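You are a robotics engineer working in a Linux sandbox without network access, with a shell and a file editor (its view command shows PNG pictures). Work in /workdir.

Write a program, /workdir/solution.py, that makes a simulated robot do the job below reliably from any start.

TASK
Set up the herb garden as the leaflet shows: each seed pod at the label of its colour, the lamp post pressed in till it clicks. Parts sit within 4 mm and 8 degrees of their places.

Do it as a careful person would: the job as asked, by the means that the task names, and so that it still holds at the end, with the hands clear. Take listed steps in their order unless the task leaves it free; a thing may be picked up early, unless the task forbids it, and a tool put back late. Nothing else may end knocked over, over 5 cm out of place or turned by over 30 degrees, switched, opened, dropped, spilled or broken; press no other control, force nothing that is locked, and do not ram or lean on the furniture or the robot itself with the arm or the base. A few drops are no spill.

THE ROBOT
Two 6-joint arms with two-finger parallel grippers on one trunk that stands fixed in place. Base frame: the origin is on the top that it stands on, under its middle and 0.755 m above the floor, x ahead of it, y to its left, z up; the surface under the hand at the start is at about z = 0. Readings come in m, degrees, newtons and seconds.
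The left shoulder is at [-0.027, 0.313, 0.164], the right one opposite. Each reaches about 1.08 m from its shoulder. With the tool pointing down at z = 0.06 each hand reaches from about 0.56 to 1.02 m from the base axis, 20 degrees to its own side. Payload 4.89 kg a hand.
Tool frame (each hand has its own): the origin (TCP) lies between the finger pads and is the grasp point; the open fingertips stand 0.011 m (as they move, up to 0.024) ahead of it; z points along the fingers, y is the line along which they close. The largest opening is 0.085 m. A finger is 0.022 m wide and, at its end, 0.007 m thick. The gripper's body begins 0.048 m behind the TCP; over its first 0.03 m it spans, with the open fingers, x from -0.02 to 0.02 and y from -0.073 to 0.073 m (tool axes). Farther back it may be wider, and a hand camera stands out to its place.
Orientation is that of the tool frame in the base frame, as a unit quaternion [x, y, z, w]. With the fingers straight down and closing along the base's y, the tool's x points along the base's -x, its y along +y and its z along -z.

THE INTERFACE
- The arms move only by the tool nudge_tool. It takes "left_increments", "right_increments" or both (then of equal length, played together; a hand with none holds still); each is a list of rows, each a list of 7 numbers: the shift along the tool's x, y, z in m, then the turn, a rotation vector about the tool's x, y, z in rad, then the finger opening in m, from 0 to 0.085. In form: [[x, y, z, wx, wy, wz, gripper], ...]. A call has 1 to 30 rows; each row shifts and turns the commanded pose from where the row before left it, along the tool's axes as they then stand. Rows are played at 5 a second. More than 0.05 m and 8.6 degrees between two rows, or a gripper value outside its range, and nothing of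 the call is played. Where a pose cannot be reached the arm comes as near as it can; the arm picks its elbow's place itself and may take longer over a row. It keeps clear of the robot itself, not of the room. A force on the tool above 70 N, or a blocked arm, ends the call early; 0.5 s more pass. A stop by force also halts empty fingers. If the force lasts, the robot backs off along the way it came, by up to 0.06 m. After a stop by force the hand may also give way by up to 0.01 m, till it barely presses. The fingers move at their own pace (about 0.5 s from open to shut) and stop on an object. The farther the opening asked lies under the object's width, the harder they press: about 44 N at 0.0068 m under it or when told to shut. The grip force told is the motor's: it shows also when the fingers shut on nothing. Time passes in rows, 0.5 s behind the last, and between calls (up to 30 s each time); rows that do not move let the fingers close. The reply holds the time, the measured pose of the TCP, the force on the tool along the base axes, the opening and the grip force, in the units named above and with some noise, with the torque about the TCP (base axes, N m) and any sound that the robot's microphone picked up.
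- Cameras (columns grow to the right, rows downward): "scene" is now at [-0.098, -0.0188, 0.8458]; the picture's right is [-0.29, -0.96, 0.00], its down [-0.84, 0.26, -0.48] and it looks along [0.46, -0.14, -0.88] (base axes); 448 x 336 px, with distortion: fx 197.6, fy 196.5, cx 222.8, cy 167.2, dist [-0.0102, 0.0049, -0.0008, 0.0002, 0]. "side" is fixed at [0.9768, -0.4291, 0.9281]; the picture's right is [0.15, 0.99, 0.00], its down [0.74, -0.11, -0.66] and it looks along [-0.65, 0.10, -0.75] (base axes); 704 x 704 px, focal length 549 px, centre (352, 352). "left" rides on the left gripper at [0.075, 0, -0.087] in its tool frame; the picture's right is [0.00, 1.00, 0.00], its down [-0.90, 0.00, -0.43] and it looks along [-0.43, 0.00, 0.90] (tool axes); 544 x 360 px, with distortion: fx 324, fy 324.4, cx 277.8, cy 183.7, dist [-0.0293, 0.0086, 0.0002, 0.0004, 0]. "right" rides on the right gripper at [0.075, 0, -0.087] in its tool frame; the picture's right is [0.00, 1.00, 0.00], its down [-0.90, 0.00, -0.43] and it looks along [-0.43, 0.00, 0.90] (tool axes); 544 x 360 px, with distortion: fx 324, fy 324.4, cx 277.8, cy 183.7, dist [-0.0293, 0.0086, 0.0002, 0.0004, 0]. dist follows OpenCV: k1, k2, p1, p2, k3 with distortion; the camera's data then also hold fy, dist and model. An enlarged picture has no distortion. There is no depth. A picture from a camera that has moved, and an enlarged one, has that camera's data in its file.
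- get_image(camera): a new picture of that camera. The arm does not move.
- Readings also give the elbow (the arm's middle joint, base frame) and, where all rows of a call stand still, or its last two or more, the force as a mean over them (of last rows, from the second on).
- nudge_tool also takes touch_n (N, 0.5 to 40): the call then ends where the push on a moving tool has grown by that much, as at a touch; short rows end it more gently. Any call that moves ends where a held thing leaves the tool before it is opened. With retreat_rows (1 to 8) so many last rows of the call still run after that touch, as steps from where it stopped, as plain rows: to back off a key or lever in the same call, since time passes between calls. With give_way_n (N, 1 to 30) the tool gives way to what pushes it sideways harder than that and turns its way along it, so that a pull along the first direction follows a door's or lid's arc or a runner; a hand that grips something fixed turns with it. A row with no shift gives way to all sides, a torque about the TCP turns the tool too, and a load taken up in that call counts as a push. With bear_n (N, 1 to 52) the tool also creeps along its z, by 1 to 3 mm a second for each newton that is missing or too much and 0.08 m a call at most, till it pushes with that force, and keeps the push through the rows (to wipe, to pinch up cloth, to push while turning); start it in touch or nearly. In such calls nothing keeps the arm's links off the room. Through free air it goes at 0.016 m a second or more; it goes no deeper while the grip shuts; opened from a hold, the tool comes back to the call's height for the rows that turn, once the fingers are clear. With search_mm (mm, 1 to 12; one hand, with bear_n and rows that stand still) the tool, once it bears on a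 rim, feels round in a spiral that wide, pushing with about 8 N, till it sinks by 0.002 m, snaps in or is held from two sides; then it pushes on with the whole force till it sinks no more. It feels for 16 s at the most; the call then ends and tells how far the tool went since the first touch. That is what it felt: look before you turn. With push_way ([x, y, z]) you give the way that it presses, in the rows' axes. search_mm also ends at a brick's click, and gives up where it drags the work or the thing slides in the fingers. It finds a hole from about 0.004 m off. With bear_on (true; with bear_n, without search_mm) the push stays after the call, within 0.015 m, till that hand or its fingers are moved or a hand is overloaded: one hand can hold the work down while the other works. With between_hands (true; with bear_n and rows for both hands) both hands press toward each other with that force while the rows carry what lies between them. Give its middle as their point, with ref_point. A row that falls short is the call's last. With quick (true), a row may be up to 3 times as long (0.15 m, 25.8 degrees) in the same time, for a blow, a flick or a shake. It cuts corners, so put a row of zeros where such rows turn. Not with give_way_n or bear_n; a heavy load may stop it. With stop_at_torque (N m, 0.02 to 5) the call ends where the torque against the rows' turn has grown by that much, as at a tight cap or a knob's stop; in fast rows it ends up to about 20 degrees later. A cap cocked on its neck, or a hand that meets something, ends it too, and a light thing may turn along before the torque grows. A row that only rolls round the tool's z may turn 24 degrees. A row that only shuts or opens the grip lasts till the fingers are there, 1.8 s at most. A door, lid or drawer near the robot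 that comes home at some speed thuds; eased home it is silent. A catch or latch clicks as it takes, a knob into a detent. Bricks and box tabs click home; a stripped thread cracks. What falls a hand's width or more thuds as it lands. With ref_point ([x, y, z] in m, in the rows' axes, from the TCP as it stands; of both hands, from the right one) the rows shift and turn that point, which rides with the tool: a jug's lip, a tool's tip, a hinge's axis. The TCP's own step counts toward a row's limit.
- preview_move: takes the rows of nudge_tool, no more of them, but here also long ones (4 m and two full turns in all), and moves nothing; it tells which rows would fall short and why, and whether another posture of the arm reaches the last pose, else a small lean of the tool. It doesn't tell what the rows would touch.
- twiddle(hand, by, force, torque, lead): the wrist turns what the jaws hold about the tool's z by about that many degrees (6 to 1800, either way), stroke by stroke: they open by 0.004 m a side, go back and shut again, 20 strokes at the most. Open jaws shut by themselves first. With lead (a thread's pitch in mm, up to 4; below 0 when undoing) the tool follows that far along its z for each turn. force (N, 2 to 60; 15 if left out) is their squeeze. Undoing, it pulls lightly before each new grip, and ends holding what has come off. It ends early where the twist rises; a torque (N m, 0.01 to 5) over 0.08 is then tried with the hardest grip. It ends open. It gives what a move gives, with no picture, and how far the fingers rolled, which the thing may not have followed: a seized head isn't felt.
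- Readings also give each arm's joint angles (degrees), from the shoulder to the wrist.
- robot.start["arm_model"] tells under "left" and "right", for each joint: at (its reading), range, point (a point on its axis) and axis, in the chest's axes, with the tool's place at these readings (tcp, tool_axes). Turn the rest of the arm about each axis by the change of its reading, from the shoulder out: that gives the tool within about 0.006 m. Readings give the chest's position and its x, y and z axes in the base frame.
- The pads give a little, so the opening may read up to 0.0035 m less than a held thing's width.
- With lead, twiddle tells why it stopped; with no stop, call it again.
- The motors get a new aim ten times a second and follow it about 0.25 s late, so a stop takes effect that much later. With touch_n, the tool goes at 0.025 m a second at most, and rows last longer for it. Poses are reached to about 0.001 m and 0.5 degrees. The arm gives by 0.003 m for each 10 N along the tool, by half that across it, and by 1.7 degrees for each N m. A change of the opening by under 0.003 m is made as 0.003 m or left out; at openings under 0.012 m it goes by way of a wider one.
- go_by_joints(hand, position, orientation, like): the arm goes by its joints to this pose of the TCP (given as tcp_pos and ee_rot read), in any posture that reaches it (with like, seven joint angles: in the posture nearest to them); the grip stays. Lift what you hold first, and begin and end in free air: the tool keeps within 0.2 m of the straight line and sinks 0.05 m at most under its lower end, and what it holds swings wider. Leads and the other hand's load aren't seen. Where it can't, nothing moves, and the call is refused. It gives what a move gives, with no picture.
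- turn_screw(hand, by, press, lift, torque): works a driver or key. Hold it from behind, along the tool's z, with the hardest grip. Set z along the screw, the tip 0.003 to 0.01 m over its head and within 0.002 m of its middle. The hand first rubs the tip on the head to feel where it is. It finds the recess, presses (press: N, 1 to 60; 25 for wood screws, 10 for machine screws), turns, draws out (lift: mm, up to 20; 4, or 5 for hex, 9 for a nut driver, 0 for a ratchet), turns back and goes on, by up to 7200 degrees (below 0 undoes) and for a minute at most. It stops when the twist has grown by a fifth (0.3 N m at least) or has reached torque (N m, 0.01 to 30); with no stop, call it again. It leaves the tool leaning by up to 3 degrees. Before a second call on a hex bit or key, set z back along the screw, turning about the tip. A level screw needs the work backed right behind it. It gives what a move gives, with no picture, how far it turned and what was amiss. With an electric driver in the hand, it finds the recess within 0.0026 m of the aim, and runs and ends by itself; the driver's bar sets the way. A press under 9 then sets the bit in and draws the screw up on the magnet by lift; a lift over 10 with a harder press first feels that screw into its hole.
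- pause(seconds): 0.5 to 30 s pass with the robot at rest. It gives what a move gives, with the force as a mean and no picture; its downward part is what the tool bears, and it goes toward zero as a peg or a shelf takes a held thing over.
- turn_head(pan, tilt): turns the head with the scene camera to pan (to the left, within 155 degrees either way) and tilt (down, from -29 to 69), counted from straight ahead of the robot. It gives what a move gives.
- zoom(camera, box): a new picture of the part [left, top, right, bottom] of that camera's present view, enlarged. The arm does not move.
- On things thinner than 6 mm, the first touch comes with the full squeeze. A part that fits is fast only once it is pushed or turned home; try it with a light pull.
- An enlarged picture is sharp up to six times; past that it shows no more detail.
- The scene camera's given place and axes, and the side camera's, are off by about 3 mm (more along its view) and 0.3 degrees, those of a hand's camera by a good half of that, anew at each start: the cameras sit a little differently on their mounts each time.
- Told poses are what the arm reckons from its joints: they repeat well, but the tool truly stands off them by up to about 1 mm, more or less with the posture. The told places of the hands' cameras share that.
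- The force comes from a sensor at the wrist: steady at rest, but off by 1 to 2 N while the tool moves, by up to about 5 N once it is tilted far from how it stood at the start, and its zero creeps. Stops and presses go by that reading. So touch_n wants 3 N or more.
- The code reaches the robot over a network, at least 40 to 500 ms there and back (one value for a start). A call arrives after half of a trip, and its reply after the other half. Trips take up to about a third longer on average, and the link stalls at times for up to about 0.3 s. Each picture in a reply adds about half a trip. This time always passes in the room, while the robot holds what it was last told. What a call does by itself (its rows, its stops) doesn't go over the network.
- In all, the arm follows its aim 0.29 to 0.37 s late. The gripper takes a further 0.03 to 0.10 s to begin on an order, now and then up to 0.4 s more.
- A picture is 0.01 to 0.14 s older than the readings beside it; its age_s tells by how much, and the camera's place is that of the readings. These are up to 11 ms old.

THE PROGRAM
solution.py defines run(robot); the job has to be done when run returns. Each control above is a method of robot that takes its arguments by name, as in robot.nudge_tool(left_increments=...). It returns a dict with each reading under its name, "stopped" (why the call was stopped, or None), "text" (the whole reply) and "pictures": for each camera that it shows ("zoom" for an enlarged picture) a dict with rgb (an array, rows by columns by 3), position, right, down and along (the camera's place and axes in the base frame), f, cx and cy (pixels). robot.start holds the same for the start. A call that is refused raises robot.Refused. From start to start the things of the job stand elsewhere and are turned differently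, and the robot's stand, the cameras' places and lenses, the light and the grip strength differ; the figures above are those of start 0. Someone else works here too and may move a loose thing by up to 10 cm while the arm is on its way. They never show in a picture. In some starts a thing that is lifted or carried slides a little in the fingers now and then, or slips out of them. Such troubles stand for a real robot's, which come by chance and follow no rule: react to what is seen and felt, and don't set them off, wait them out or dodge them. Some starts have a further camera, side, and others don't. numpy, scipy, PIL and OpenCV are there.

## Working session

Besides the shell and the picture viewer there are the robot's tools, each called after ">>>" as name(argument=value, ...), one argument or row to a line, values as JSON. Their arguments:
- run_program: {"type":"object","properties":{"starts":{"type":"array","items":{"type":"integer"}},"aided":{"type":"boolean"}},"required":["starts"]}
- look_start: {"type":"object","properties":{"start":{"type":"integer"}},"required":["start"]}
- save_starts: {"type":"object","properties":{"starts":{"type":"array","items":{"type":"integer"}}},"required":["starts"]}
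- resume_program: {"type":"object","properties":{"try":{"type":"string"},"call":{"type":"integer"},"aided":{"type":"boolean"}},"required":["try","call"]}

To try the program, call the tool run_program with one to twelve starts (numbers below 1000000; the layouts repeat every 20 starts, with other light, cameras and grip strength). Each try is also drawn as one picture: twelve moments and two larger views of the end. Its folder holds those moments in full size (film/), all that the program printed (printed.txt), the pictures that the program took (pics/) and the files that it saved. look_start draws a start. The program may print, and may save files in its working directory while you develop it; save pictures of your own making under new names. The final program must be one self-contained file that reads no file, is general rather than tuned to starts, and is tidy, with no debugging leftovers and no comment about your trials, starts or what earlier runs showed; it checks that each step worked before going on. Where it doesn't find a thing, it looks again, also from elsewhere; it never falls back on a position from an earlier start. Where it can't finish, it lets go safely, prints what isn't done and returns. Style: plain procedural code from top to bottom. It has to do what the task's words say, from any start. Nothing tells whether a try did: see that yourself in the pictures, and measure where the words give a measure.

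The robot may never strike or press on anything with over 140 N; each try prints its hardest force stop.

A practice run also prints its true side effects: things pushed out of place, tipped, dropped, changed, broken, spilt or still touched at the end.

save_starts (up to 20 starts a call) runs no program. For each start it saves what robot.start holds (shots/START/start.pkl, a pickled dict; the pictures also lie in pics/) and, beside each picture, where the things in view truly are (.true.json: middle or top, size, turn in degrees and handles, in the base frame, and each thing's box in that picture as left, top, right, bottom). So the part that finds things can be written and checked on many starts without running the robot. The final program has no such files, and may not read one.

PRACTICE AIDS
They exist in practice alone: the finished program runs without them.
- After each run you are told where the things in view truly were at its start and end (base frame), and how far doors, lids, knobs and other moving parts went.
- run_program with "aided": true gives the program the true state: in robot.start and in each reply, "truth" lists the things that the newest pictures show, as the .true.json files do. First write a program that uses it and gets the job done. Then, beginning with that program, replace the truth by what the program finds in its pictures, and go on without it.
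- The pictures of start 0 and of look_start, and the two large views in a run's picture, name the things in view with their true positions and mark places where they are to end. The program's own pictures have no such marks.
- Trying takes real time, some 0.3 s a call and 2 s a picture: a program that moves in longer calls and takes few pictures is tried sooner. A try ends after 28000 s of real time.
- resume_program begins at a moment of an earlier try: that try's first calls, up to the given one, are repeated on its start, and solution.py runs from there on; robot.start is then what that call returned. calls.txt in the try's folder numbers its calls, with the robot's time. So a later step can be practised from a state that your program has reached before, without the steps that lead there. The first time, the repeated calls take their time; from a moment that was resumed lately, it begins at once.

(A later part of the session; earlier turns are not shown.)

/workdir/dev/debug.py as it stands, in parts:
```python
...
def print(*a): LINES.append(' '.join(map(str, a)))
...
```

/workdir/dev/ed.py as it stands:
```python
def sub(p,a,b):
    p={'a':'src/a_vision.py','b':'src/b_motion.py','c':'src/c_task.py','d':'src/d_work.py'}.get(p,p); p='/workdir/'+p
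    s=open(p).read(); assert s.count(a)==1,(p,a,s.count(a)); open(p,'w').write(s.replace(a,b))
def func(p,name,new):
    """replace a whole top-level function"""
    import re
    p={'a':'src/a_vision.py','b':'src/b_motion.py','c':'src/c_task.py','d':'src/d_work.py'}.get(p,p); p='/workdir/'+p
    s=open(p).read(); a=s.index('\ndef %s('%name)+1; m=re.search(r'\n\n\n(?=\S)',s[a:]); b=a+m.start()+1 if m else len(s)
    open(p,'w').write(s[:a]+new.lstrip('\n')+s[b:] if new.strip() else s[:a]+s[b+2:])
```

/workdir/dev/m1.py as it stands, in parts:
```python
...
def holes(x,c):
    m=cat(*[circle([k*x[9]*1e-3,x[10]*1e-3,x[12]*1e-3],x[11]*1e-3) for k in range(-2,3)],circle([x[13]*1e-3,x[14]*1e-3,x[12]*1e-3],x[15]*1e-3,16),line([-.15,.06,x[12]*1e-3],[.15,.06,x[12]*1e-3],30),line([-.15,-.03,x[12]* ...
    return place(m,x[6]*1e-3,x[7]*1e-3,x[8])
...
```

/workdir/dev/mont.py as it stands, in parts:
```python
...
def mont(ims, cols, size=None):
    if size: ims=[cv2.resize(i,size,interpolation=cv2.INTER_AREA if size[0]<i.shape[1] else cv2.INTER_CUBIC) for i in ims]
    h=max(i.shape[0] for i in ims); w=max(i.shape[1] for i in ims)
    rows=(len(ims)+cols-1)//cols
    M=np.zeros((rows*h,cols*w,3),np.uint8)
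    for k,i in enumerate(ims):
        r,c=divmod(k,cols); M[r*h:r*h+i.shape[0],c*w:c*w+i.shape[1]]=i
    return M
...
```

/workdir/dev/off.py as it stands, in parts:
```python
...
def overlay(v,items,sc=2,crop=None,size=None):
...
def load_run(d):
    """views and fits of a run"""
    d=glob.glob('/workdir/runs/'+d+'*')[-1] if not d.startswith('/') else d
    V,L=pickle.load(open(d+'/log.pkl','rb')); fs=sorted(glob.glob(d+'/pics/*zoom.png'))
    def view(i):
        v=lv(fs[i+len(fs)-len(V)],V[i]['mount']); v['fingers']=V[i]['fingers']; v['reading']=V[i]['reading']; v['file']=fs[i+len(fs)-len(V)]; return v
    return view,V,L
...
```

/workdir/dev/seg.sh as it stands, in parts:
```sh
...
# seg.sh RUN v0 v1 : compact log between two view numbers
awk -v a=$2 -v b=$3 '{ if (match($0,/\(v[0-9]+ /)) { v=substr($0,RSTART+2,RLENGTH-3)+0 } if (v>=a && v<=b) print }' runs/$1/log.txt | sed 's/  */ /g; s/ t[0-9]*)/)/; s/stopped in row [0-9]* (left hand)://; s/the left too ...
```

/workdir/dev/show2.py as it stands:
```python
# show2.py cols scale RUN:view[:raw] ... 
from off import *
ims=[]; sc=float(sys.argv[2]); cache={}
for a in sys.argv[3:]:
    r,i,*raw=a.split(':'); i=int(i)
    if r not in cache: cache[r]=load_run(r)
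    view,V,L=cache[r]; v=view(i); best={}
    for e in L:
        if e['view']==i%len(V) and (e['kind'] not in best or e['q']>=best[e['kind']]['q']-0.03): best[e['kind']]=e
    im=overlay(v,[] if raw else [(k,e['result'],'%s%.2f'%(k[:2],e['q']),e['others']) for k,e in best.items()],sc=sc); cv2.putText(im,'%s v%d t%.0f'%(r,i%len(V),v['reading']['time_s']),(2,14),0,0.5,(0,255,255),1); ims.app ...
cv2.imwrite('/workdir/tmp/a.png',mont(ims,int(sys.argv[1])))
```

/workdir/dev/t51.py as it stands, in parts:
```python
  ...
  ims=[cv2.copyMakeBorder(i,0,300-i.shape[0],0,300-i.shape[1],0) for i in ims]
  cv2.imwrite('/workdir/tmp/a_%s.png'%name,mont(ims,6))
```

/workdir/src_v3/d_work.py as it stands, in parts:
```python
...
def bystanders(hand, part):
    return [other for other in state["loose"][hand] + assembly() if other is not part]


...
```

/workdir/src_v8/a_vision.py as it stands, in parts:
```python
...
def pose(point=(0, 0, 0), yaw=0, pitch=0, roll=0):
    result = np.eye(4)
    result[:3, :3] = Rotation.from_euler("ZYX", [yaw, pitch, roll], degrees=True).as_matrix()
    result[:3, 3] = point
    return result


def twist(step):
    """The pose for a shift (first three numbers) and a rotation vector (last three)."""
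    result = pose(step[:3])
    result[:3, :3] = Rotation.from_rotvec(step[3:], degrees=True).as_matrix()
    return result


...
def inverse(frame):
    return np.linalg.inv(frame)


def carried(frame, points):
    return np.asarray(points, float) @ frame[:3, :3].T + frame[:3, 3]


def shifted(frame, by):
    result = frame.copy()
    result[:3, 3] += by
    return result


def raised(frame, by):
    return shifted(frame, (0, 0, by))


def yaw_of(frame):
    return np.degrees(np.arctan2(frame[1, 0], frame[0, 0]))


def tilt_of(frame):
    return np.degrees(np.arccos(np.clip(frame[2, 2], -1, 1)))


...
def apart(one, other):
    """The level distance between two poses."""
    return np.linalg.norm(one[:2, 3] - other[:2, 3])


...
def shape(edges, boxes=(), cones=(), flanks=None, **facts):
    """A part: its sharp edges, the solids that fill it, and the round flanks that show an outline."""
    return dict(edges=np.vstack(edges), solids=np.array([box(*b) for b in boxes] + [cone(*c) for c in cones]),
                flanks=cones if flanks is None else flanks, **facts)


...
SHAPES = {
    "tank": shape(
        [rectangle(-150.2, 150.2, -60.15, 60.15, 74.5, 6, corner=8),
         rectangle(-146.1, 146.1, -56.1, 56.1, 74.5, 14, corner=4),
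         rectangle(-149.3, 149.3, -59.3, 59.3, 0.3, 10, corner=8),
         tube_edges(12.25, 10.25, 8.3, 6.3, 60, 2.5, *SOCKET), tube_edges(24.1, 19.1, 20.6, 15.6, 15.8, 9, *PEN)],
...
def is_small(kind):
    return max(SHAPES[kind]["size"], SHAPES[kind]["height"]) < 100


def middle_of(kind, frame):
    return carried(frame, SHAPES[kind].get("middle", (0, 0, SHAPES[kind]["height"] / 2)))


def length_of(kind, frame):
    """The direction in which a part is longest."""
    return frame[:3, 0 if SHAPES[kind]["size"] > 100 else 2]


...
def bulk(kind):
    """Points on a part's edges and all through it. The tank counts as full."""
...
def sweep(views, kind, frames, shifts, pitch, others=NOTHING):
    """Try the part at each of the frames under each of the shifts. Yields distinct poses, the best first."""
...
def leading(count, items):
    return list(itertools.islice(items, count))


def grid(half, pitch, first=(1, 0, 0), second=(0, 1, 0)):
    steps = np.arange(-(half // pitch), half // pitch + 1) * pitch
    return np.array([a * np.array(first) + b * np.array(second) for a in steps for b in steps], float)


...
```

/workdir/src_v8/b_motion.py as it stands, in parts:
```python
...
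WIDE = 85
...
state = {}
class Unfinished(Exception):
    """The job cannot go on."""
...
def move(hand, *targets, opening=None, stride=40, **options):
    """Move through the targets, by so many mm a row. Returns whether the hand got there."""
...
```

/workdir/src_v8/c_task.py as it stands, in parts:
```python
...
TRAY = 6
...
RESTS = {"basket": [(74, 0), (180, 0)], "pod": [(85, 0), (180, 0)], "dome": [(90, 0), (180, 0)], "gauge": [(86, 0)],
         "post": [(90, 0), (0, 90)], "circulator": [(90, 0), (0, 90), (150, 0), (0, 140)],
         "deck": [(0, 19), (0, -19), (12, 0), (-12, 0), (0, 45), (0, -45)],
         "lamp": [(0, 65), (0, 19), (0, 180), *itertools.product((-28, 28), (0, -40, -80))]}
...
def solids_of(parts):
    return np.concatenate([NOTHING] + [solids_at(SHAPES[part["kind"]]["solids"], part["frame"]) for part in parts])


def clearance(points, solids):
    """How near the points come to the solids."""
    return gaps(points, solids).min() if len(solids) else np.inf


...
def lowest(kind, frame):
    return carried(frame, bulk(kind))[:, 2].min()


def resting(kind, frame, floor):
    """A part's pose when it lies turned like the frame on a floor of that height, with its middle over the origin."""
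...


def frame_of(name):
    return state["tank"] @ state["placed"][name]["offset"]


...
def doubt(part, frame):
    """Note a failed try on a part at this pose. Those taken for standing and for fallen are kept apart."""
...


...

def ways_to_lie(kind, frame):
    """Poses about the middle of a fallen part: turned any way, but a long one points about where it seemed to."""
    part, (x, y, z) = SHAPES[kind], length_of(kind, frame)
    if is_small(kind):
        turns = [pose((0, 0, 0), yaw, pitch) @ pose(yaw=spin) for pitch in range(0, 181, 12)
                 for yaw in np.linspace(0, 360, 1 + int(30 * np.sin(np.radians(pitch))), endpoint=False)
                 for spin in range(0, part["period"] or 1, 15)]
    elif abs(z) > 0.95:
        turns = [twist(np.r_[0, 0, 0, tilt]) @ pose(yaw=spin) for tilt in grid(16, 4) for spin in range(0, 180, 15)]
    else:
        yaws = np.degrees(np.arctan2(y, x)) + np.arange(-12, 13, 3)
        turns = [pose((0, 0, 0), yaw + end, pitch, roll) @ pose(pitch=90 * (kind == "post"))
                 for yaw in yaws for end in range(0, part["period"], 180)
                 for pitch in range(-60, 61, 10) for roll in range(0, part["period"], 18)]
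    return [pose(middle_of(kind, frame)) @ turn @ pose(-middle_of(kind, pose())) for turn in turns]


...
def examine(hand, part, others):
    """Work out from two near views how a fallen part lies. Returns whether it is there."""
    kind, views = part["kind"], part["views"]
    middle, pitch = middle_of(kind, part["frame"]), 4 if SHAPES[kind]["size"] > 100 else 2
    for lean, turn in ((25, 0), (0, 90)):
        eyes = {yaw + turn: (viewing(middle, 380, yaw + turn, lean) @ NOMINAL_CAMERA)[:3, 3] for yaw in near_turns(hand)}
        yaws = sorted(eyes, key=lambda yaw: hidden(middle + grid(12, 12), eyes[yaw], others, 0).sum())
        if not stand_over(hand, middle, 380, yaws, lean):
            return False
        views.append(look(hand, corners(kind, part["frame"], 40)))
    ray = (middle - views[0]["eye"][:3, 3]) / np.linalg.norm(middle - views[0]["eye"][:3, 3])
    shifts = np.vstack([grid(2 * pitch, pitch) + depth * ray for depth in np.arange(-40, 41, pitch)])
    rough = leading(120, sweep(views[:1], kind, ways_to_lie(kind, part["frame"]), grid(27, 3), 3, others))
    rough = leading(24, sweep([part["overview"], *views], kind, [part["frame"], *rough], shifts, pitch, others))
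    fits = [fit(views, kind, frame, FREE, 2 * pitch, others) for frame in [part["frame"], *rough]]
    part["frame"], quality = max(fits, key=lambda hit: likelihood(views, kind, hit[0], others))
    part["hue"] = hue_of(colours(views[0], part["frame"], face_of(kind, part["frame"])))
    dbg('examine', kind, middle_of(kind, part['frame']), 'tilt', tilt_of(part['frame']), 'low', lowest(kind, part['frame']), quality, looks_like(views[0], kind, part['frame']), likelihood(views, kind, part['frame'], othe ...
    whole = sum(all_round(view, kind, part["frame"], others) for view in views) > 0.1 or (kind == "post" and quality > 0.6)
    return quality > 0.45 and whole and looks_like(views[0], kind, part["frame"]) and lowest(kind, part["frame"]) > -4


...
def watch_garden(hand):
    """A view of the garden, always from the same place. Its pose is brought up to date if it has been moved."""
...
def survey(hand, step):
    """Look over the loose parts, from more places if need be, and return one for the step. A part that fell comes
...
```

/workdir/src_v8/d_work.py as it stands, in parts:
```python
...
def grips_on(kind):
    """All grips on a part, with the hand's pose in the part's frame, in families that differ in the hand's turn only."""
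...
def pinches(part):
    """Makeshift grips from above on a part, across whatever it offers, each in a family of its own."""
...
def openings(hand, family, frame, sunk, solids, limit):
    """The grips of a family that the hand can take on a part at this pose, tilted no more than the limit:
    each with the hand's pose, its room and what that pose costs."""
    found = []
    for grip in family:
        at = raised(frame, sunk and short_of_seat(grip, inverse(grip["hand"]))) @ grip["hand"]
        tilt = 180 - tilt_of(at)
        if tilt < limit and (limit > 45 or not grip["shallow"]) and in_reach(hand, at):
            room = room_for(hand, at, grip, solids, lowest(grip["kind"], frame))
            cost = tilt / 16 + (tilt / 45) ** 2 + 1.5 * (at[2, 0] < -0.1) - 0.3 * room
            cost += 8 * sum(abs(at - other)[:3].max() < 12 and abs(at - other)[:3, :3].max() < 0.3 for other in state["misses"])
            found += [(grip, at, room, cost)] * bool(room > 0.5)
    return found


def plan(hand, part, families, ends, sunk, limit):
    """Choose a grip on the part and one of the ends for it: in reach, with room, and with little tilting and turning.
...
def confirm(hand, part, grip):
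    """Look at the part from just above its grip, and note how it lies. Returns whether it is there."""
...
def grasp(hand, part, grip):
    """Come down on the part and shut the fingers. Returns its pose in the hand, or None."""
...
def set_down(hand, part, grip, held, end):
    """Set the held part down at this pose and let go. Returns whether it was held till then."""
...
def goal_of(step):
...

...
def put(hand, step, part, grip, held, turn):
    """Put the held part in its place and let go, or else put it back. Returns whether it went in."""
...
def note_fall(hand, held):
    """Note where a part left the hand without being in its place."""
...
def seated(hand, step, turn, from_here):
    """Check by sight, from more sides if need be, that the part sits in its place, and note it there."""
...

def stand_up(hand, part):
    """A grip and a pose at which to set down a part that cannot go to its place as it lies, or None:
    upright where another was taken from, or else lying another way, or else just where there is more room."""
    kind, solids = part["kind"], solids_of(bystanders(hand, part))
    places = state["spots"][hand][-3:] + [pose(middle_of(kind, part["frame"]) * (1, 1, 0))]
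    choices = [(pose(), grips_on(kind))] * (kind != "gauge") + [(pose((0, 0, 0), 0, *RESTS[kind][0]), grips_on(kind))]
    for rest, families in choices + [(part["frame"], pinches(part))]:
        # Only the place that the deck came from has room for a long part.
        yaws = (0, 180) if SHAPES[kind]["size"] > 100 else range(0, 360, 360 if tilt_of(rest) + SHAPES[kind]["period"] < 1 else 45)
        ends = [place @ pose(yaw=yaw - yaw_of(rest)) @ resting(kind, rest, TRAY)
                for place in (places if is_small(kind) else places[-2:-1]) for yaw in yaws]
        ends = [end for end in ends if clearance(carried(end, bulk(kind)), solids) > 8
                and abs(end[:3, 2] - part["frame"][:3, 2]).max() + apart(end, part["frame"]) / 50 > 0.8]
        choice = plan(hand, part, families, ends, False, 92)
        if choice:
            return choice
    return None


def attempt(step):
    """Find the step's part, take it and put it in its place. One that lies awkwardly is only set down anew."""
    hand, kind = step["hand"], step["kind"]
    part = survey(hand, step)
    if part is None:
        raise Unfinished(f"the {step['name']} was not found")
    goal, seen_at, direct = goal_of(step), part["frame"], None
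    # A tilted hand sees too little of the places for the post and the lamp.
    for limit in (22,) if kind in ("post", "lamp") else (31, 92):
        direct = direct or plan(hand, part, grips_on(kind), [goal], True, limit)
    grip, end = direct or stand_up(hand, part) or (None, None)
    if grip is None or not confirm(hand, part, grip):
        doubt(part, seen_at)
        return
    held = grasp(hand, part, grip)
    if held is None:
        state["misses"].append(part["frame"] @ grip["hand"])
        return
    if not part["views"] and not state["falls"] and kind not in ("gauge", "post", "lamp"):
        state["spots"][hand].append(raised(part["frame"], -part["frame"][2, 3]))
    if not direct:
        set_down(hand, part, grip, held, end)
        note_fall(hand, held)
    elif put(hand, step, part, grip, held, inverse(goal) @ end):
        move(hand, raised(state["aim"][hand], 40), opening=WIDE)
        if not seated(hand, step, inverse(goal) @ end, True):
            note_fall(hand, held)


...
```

View /workdir/tmp/a.png

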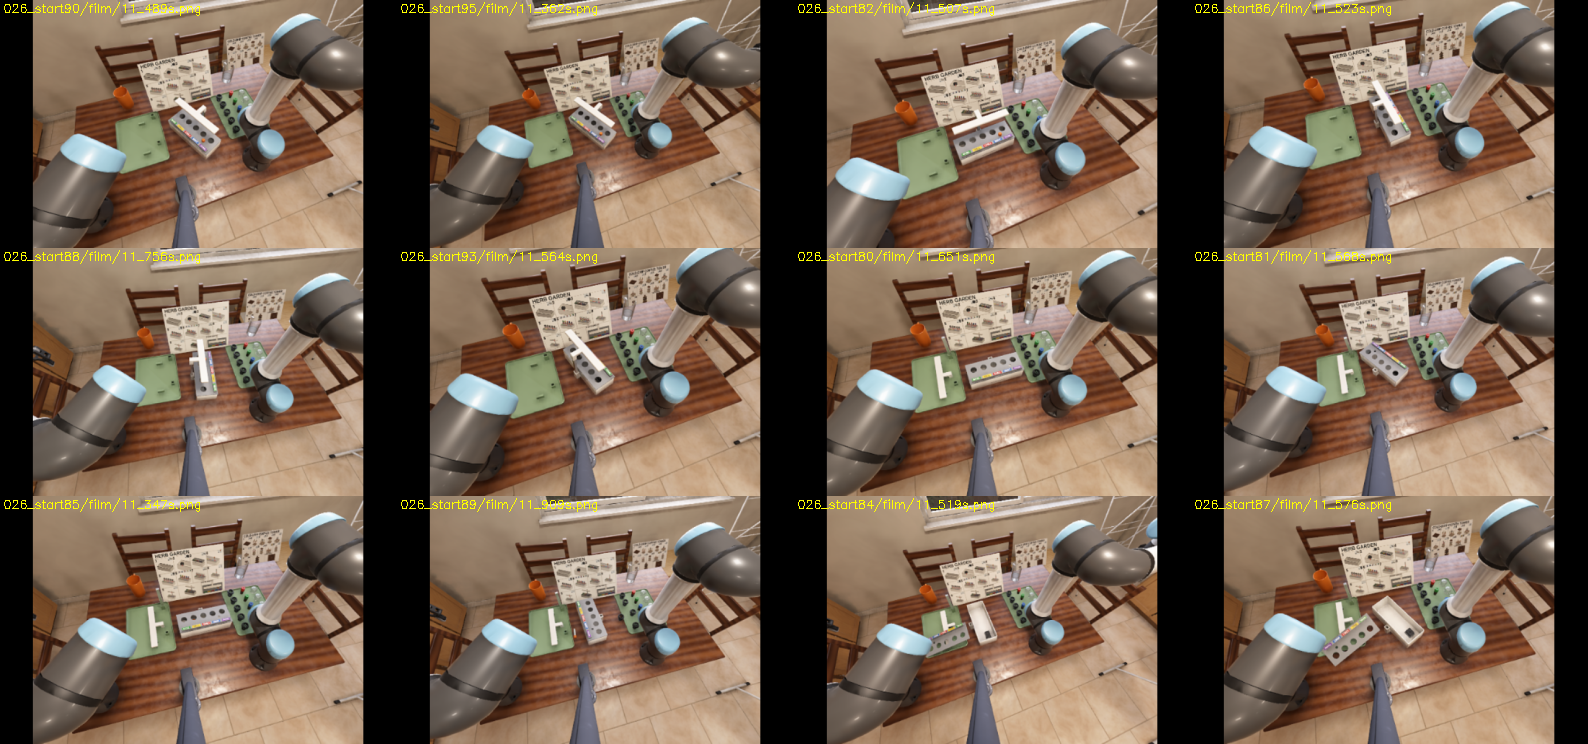

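```bash
cd /workdir; for s in 84 87; do echo "== $s"; awk '/SABOTAGE/{p=1} p' runs/026_start$s/log.txt | sed 's/  */ /g' | cut -c1-150 | head -9; done; echo == 89; awk '/^gauge/{p=1} p' runs/026_start89/log.txt | awk '/SABOTAGE/{p=1} p' | sed 's/  */ /g' | grep -v "sight\|seen" | cut -c1-140 | head -36
```

```text
== 84
 SABOTAGE 23 [330.3 77.6 121. ]
 it slipped out
 . sight tank [-0.01 -0.29 0.01 0. -0.01 -0. ] 0.82 (v14 t122)
 . seen lam(375,87)1.12 pos(500,66)0.74 (v15 t126)
 . fallen (273,204,42)16/0.73 (724,-32,50)49/0.60 (v15 t126)
 . examine deck [271.05 184.69 56.93] tilt 157.26 low 3.94 0.35 True 0.05 round 0.0 0.0 (v17 t162)
 . examine deck [725.68 -24.82 51.29] tilt 32.5 low 6.08 0.12 True -0.15 round 0.02 0.02 (v19 t182)
 . seen lam(375,87)1.12 pos(500,66)0.74 (v20 t199)
 . fallen (631,-104,50)49/0.91 (v20 t199)
== 87
 SABOTAGE 23 [325.8 53.9 120.8]
 it slipped out
 . sight tank [-0.09 0.03 -0. 0.02 -0.01 -0.02] 0.89 (v15 t140)
 . seen lam(375,88)1.27 pos(501,68)0.90 (v16 t144)
 . fallen (217,84,36)27/0.81 (v16 t144)
 . examine deck [242.63 105.75 66.77] tilt 143.35 low 9.12 0.35 True 0.06 round 0.0 0.0 (v18 t187)
 . seen lam(375,88)1.27 pos(501,68)0.90 (v19 t205)
 . fallen (628,-104,50)49/0.92 (v19 t205)
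 . examine deck [615.81 -93.48 38.35] tilt 172.5 low 25.46 0.48 True 0.0 round 0.0 0.0 (v21 t248)
== 89
 SABOTAGE 8 [319.7 -22. 133.7]
 it slipped out
 . fallen (301,11,11)86/0.74 (303,28,54)85/0.34 (717,-66,12)86/0.32 (321,38,90)87/0.32 (v30 t332)
 . examine gauge [299.89 11.94 8.16] tilt 84.49 low -1.01 0.59 True 0.32 round 0.39 0.3 (v32 t364)
 . no plan 0 31 0 (v32 t364)
 . plan gauge at [332.02 8.17 5.03] cost 14.8 depth 2 tilts 54.49 29.99 turns -117.77 -40.52 refused 0 (v32 t364)
 . hover gauge [332.36 8.77 4.7 ] moved [ 0.31 -0.63 -0.3 -0.66 0.01 0.06] 0.77 (v33 t371)
 [left t=376] [259. 16. 38.7] [0.5, -0.1, 2.3] stopped in row 5 (left hand): TOUCH
 . fallen (301,10,11)86/0.71 (317,39,90)85/0.47 (309,28,53)87/0.39 (313,-2,90)85/0.37 (305,10,53)86/0.32 (v35 t394)
 . examine gauge [299.81 11.9 7.6 ] tilt 84.4 low -1.61 0.62 True 0.36 round 0.44 0.31 (v37 t426)
 . no plan 0 31 0 (v37 t426)
 . plan gauge at [331.97 8.39 4.43] cost 16.57 depth 2 tilts 44.4 40.03 turns 58.65 -0.91 refused 3 (v37 t426)
 . hover gauge [331.81 8.05 3.61] moved [ 0.82 0.35 0.04 -0.04 0.06 0. ] 0.83 (v38 t440)
 [left t=444] [260.8 15.3 40.3] [1.1, 0.2, 2.2] stopped in row 5 (left hand): TOUCH
 . fallen (301,11,11)86/0.72 (311,28,53)86/0.42 (321,39,90)88/0.37 (306,10,53)87/0.36 (313,-2,91)84/0.31 (v40 t458)
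 . examine gauge [299.76 11.95 7.72] tilt 84.49 low -1.44 0.57 True 0.3 round 0.1 0.27 (v42 t492)
 . no plan 0 31 0 (v42 t492)
 . plan gauge at [331.92 8.5 4.6 ] cost 19.92 depth 4.5 tilts 24.49 59.99 turns -130.69 -50.94 refused 3 (v42 t492)
 . hover gauge [332.31 8.43 4.3 ] moved [ 0.26 0.03 -0.42 0.24 -0.02 -0.02] 0.78 (v43 t501)
 [left t=505] [268.9 15. 41.9] [0.4, -0.4, 2.4] stopped in row 6 (left hand): TOUCH
 . fallen (301,11,11)86/0.71 (321,39,90)87/0.43 (311,26,53)86/0.32 (313,-2,91)85/0.31 (309,-1,53)88/0.31 (v45 t524)
 . examine gauge [300.17 11.76 8.47] tilt 84.6 low -0.64 0.59 True 0.33 round 0.44 0.28 (v47 t559)
 . no plan 0 31 0 (v47 t559)
 . plan gauge at [332.33 8.18 5.41] cost 20.42 depth 0 tilts 28.31 60.04 turns 44.17 9.66 refused 3 (v47 t559)
 . hover gauge [330.9 8.31 5.09] moved [ 0.45 0.03 1.4 -0.2 0.08 0.02] 0.78 (v48 t573)
 [left t=577] [267. 23.7 43.8] [0.4, 0.0, 0.9] stopped in row 5 (left hand): TOUCH
 . fallen (301,10,11)86/0.72 (311,27,53)88/0.36 (313,-2,91)86/0.36 (v50 t590)
 . examine gauge [299.85 11.84 8.05] tilt 85.06 low -0.8 0.56 True 0.29 round 0.24 0.27 (v52 t625)
 . no plan 0 31 0 (v52 t625)
 . plan gauge at [332.03 8.17 5.25] cost 23.6 depth 2 tilts 45.06 39.99 turns -121.38 -44.13 refused 3 (v52 t625)
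 . hover gauge [332.54 8.5 4.78] moved [ 0.43 -0.38 -0.51 -0.4 0.01 0.03] 0.75 (v53 t634)
 [left t=638] [261.4 17.2 38.9] [0.9, 1.3, 2.4] stopped in row 6 (left hand): TOUCH
 . fallen (301,11,12)86/0.72 (314,-11,91)86/0.38 (v55 t657)
 . examine gauge [299.86 11.9 7.96] tilt 84.41 low -1.25 0.6 True 0.33 round 0.44 0.27 (v57 t690)
 . no plan 0 31 0 (v57 t690)
 . plan gauge at [332.01 8.29 4.79] cost 28.18 depth 4.5 tilts 24.41 60.04 turns 48.92 9.72 refused 3 (v57 t690)
```

```bash
cd /workdir/dev; python3 show2.py 3 1.0 026_start84:15 026_start84:16:raw 026_start84:17:raw 026_start87:16 026_start87:17:raw 026_start87:18:raw
```

```text
(no output)
```

View /workdir/tmp/a.png

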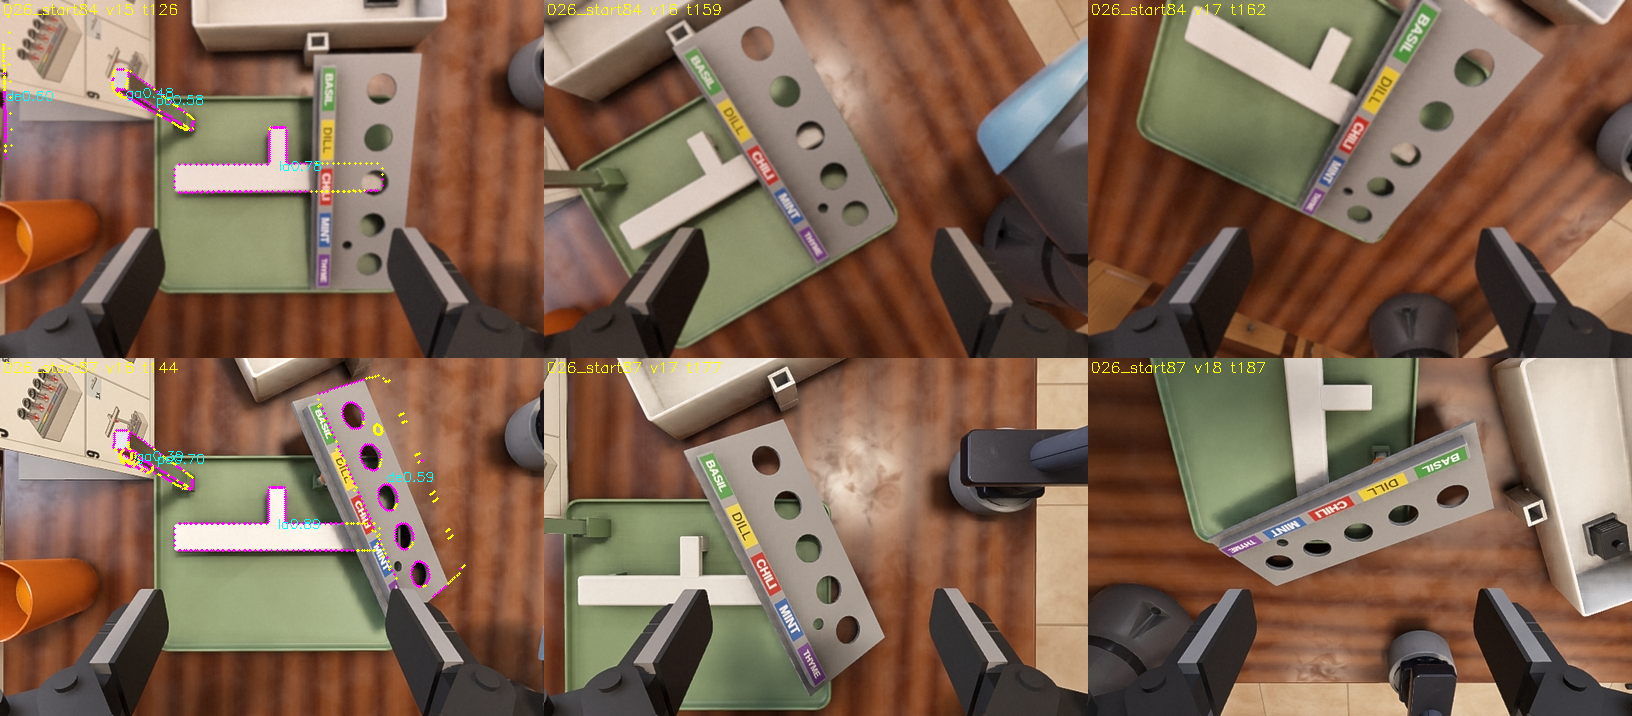

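```bash
cd /workdir/dev; python3 - <<'E'
from ed import *
func('c','ways_to_lie','''
def ways_to_lie(kind, frame, ray):
    """Poses about the middle of a fallen part: turned any way, but a long one points about where it seemed to,
    and is also tried as far down the line of sight as the table lets it go."""
    part, (x, y, z) = SHAPES[kind], length_of(kind, frame)
    if is_small(kind):
        turns = [pose((0, 0, 0), yaw, pitch) @ pose(yaw=spin) for pitch in range(0, 181, 12)
                 for yaw in np.linspace(0, 360, 1 + int(30 * np.sin(np.radians(pitch))), endpoint=False)
                 for spin in range(0, part["period"] or 1, 15)]
    elif abs(z) > 0.95:
        turns = [twist(np.r_[0, 0, 0, tilt]) @ pose(yaw=spin) for tilt in grid(16, 4) for spin in range(0, 180, 15)]
    else:
        yaws = np.degrees(np.arctan2(y, x)) + np.arange(-12, 13, 3)
        rolls = range(-60, 61, 10) if kind == "deck" else range(0, part["period"], 18)
        turns = [pose((0, 0, 0), yaw + end, pitch, roll) @ pose(pitch=90 * (kind == "post"))
                 for yaw in yaws for end in range(0, part["period"], 180) for pitch in range(-48, 49, 8) for roll in rolls]
    frames = [pose(middle_of(kind, frame)) @ turn @ pose(-middle_of(kind, pose())) for turn in turns]
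    return frames + [shifted(way, ray * (TRAY / 2 - lowest(kind, way)) / ray[2]) for way in frames if not is_small(kind)]
''')
sub('c','''    rough = leading(120, sweep(views[:1], kind, ways_to_lie(kind, part["frame"]), grid(27, 3), 3, others))
''','''    reach, step = (64, 4) if kind == "deck" else (27, 3)
    rough = leading(120, sweep(views[:1], kind, ways_to_lie(kind, part["frame"], ray), grid(reach, step), step, others))
''')
E
cat > t52.py <<'E'
# examine only, from the logged rough pose:  t52.py kind RUN[:n] ...
from off import *
import off,re
seq=[]
off.stand_over=lambda *a,**k: True
off.look=lambda *a,**k: seq.pop(0)
off.near_turns=lambda *a,**k:[0]
ims=[];kind=sys.argv[1]
for a in sys.argv[2:]:
    r,*n=a.split(':'); view,V,L=load_run(r); T=open(glob.glob('/workdir/runs/'+r+'*')[0]+'/log.txt').read()
    m=list(re.finditer(r'examine %s.*\(v(\d+)'%kind,T))[int(n[0]) if n else 0]; c=int(m[1])
    e=[e for e in L if e['views']==[c-1,c]][0]
    ov=[x for x in L if x['kind']==kind and x['view']<c-1 and np.allclose(x['result'],e['guess'])][-1]['view']
    part=dict(kind=kind,frame=e['guess'],overview=view(ov),views=[]); near=[view(c-1),view(c)]; seq[:]=near; t=time.time()
    print(a,'was',re.sub(' +',' ',m[0])[:90]); ok=examine('left',part,e['others']); print('   ',ok,'%.0f s'%(time.time()-t),flush=True)
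    ims+=[overlay(v,[(kind,part['frame'],a,e['others'])],sc=2,crop=60,size=300) for v in near]
ims=[cv2.copyMakeBorder(i,0,300-i.shape[0],0,300-i.shape[1],0) for i in ims]
cv2.imwrite('/workdir/tmp/a_%s.png'%kind,mont(ims,6))
E
export OMP_NUM_THREADS=1 OPENBLAS_NUM_THREADS=1; (timeout 560 python3 t52.py lamp 026_start82 026_start86 026_start88 026_start93 025_start64 025_start78 > ../tmp/l.txt 2>&1 &) ; timeout 560 python3 t52.py deck 026_start84 026_start87 026_start80 026_start86 026_start90 026_start93 026_start95 2>&1 | cut -c1-170; sleep 3;  cut -c1-170 ../tmp/l.txt
```

```text
026_start84 was examine deck [271.05 184.69 56.93] tilt 157.26 low 3.94 0.35 True 0.05 round 0.0 0.0 (v17
  . examine deck [272.83 150.66  57.56] tilt 15.74 low 6.15 0.7 True 0.35 round 0.68 0.41
    True 22 s
026_start87 was examine deck [242.63 105.75 66.77] tilt 143.35 low 9.12 0.35 True 0.06 round 0.0 0.0 (v18
  . examine deck [244.75 100.28  53.18] tilt 26.74 low 2.65 0.86 True 0.52 round 0.77 0.55
    True 27 s
026_start80 was examine deck [719.34 16.73 54.08] tilt 129.28 low 3.73 0.35 True 0.06 round 0.0 0.0 (v18
  . examine deck [650.89 -55.91 148.23] tilt 70.39 low -0.4 0.19 True -0.01 round 0.0 0.0
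    False 27 s
026_start86 was examine deck [262.4 176.73 43.34] tilt 8.99 low 10.15 0.73 True 0.36 round 0.29 0.44 (v18
  . examine deck [262.47 176.9   43.38] tilt 8.9 low 10.25 0.73 True 0.36 round 0.26 0.47
    True 32 s
026_start90 was examine deck [347.21 199.15 40.57] tilt 19.42 low 6.02 0.81 True 0.45 round 0.5 0.36 (v17
  . examine deck [347.22 199.13  40.59] tilt 19.42 low 6.06 0.81 True 0.45 round 0.47 0.36
    True 31 s
026_start93 was examine deck [254.82 -6.78 80.99] tilt 5.03 low 58.5 0.92 True 0.57 round 0.89 0.75 (v17
  . examine deck [254.82  -6.78  80.99] tilt 5.03 low 58.5 0.92 True 0.57 round 0.89 0.75
    True 31 s
026_start95 was examine deck [325.01 236.76 20.67] tilt 1.31 low 6.42 0.98 True 0.58 round 0.94 0.92 (v17
  . examine deck [325.01 236.76  20.65] tilt 1.33 low 6.37 0.98 True 0.58 round 0.94 0.93
    True 32 s
026_start82 was examine lamp [430.33 -86.24 69.54] tilt 27.72 low 3.51 0.97 True 0.44 round 0.85 0.86 (v41
  . examine lamp [430.27 -86.26  69.46] tilt 27.69 low 3.49 0.98 True 0.44 round 0.85 0.9
    True 12 s
026_start86 was examine lamp [362.72 50.57 26.98] tilt 22.1 low 8.29 0.94 True 0.39 round 0.81 0.78 (v52
  . examine lamp [362.72  50.56  26.95] tilt 22.16 low 8.24 0.95 True 0.4 round 0.81 0.78
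    True 13 s
026_start88 was examine lamp [377.82 144.11 35.21] tilt 0.41 low 5.74 0.95 True 0.45 round 0.89 0.58 (v57
  . examine lamp [377.83 144.15  35.29] tilt 0.42 low 5.8 0.95 True 0.45 round 0.89 0.58
    True 15 s
026_start93 was examine lamp [397.38 29.42 58.38] tilt 19.17 low 10.51 0.93 True 0.34 round 0.75 0.76 (v52
  . examine lamp [397.38  29.42  58.38] tilt 19.17 low 10.51 0.93 True 0.34 round 0.75 0.76
    True 15 s
025_start64 was examine lamp [362.57 29.51 38.47] tilt 32.23 low 10.49 0.96 True 0.29 round 0.81 0.64 (v14
  . examine lamp [406.6   45.85  69.49] tilt 32.25 low 10.48 0.96 True 0.29 round 0.85 0.64
    True 27 s
025_start78 was examine lamp [343.88 56.27 26.34] tilt 16.41 low 6.98 0.94 True 0.36 round 0.74 0.46 (v156
  . examine lamp [387.46  91.7   22.48] tilt 16.42 low 6.99 0.94 True 0.36 round 0.88 0.75
    True 30 s
```

```bash
cd /workdir/dev; python3 - <<'E'
from ed import *
sub('d','''            cost += 8 * sum(abs(at - other)[:3].max() < 12 and abs(at - other)[:3, :3].max() < 0.3 for other in state["misses"])
            found += [(grip, at, room, cost)] * bool(room > 0.5)
''','''            # Where the fingers have met something unforeseen, another tilt is tried, and then another way to close.
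            misses = [other for other in state["misses"] if apart(at, other) < 30 and abs(at[:3, 1] @ other[:3, 1]) > 0.9]
            cost += 8 * sum(abs(at - other)[:3, :3].max() < 0.3 for other in misses)
            found += [(grip, at, room, cost)] * bool(room > 0.5 and len(misses) < 3)
''')
func('d','stand_up','''
def new_place(hand, part):
    """A grip and a pose at which to set down a part that cannot go to its place as it lies, or None:
    upright where another was taken from, or else lying another way, or else just where there is more room."""
    kind, solids = part["kind"], solids_of(bystanders(hand, part))
    # Only the place that the deck came from has room for a long part.
    places = state["spots"][hand][-3 if is_small(kind) else -1:]
    here = middle_of(kind, part["frame"]) * (1, 1, 0)
    if is_small(kind) and (abs(carried(inverse(state["tank"]), here)[:2]) > (150, 60)).any():
        places.append(pose(here))
    choices = [(pose(), grips_on(kind))] * (kind != "gauge") + [(pose((0, 0, 0), 0, *RESTS[kind][0]), grips_on(kind))]
    for rest, families in choices + [(part["frame"], pinches(part))]:
        step = 180 if SHAPES[kind]["size"] > 100 else 45 if SHAPES[kind]["period"] or tilt_of(rest) > 1 else 360
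        ends = [place @ pose(yaw=yaw - yaw_of(rest)) @ resting(kind, rest, TRAY)
                for place in places for yaw in range(0, 360, step)]
        ends = [end for end in ends if clearance(carried(end, bulk(kind)), solids) > 8
                and abs(end[:3, 2] - part["frame"][:3, 2]).max() + apart(end, part["frame"]) / 50 > 0.8]
        choice = plan(hand, part, families, ends, False, 92)
        if choice:
            return choice
    return None


def take(hand, part, grip):
    """Look at the part and grip it. Returns its pose in the hand, or None."""
    seen_at = part["frame"]
    if grip is None or not confirm(hand, part, grip):
        doubt(part, seen_at)
        return None
    held = grasp(hand, part, grip)
    if held is None:
        state["misses"].append(part["frame"] @ grip["hand"])
    elif not part["views"] and not state["falls"] and part["kind"] not in ("gauge", "post", "lamp"):
        state["spots"][hand].append(raised(part["frame"], -part["frame"][2, 3]))
    return held


def set_aside(hand, part):
    """Set a part down anew, so that it can be taken better. Returns whether it was moved."""
    grip, end = new_place(hand, part) or (None, None)
    held = take(hand, part, grip)
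    if held is not None:
        set_down(hand, part, grip, held, end)
        note_fall(hand, held)
    return held is not None


def fish_out(hand, step):
    """Take the deck off again, and get out the part that has fallen through one of its holes."""
    deck = dict(kind="deck", views=[watch_garden(hand)], frame=frame_of("deck"))
    del state["placed"]["deck"]
    if any(set_aside(hand, deck) for _ in range(3)):
        for _ in range(5):
            part = survey(hand, step)
            if part is None or set_aside(hand, part):
                return
''')
func('d','attempt','''
def attempt(hand, step, part):
    """Take the part and put it in its place. One that lies awkwardly is only set down anew."""
    goal, choice = goal_of(step), None
    # A tilted hand sees too little of the places for the post and the lamp.
    for limit in (22,) if step["kind"] in ("post", "lamp") else (31, 92):
        choice = choice or plan(hand, part, grips_on(step["kind"]), [goal], True, limit)
    if choice is None:
        set_aside(hand, part)
        return
    grip, turn = choice[0], inverse(goal) @ choice[1]
    held = take(hand, part, grip)
    if held is not None and put(hand, step, part, grip, held, turn):
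        move(hand, raised(state["aim"][hand], 40), opening=WIDE)
        if not seated(hand, step, turn, True):
            note_fall(hand, held)
''')
sub('d','''        attempt(step)
        if step["name"] in state["placed"]:''','''        part = survey(hand, step)
        if part is None and kind == "gauge" and state["falls"]:
            fish_out(hand, step)
            return
        if part is None:
            raise Unfinished(f"the {step['name']} was not found")
        attempt(hand, step, part)
        if step["name"] in state["placed"]:''')
E
grep -n "from_here\|seated(" ../src/d_work.py; cd ..; ./build.sh; for s in 80 81 85 89; do grep "CP\|SABOT" runs/026_start$s/log.txt | tr -s ' ' | tr '\n' ';'; echo; done; awk '/^gauge/{p=1} p' runs/026_start80/log.txt | awk '/SABOTAGE/{p=1} p' | sed 's/  */ /g' | grep -v "sight\|seen" | cut -c1-140 | head -24
```

```text
400:def seated(hand, step, turn, from_here):
405:    for lean in [None] * from_here + [15, 5]:
489:        if not seated(hand, step, turn, True):
515:    return all([seated(hand, step, pose(), True) for step in domes])
 CP circulator t=85.8; SABOTAGE 4 [374.9 276.6 161.3]; CP deck t=211.4; SABOTAGE 15 [323.5 -52.3 167.4];
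 SABOTAGE 21 [ 234.2 -154.5 137.5]; CP circulator t=300.4; CP deck t=356.6; SABOTAGE 15 [432.5 -68. 152.5];
 CP circulator t=72.2; CP deck t=122.4; SABOTAGE 17 [332.6 -93.9 167.6];
 SABOTAGE 12 [339.8 -9.2 136.6]; CP circulator t=156.3; SABOTAGE 5 [375.6 276.1 95.7]; CP deck t=294.1; SABOTAGE 8 [319.7 -22. 133.7];
 SABOTAGE 15 [323.5 -52.3 167.4]
 it slipped out
 . fallen (v33 t300)
 . fallen (363,-198,91)81/0.42 (v34 t322)
 . examine gauge [ 389.28 -198.49 45.84] tilt 86.15 low 37.54 0.37 False 0.05 round 0.0 0.0 (v36 t345)
 . fallen (v37 t349)
 . fallen (v38 t365)
 . fallen (345,12,90)91/0.50 (v39 t384)
 . examine gauge [359.21 -11.89 80.46] tilt 84.83 low 71.48 0.44 False 0.12 round 0.0 0.0 (v41 t400)
 . fallen (v42 t405)
 . plan gauge at [569.54 52.37 6.1 ] cost -7.4 depth 17.0 tilts 0.01 0.07 turns 23.51 59.99 refused 0 (v43 t418)
 . hover gauge [564.45 57.57 4.4 ] moved [-5.09 5.2 -1.71 -0. -0.01 -0. ] 0.37 (v44 t424)
 . fallen (v46 t432)
 . fallen (v47 t453)
 . fallen (v48 t478)
 . fallen (v49 t498)
 . fallen (288,-20,53)89/0.48 (v50 t519)
 . examine gauge [327.81 -37.13 16.34] tilt 79.98 low 4.73 0.41 False 0.1 round 0.0 0.0 (v52 t536)
 . fallen (v53 t542)
 . fallen (569,52,36)0/0.51 (317,51,12)78/0.50 (274,-52,53)89/0.47 (274,-31,53)89/0.43 (584,6,11)88/0.42 (v54 t556)
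 . examine gauge [581.58 55.24 35.38] tilt 86.31 low 27.02 0.33 False -0.06 round 0.0 0.0 (v56 t576)
 . examine gauge [316.86 67.75 31.32] tilt 171.63 low -1.85 0.23 False -0.08 round 0.04 0.13 (v58 t592)
 . examine gauge [267.45 -47.83 47.25] tilt 12.0 low 14.48 0.0 False -0.01 round 0.0 0.0 (v60 t600)
 . fallen (664,-67,11)88/0.54 (v61 t606)
```

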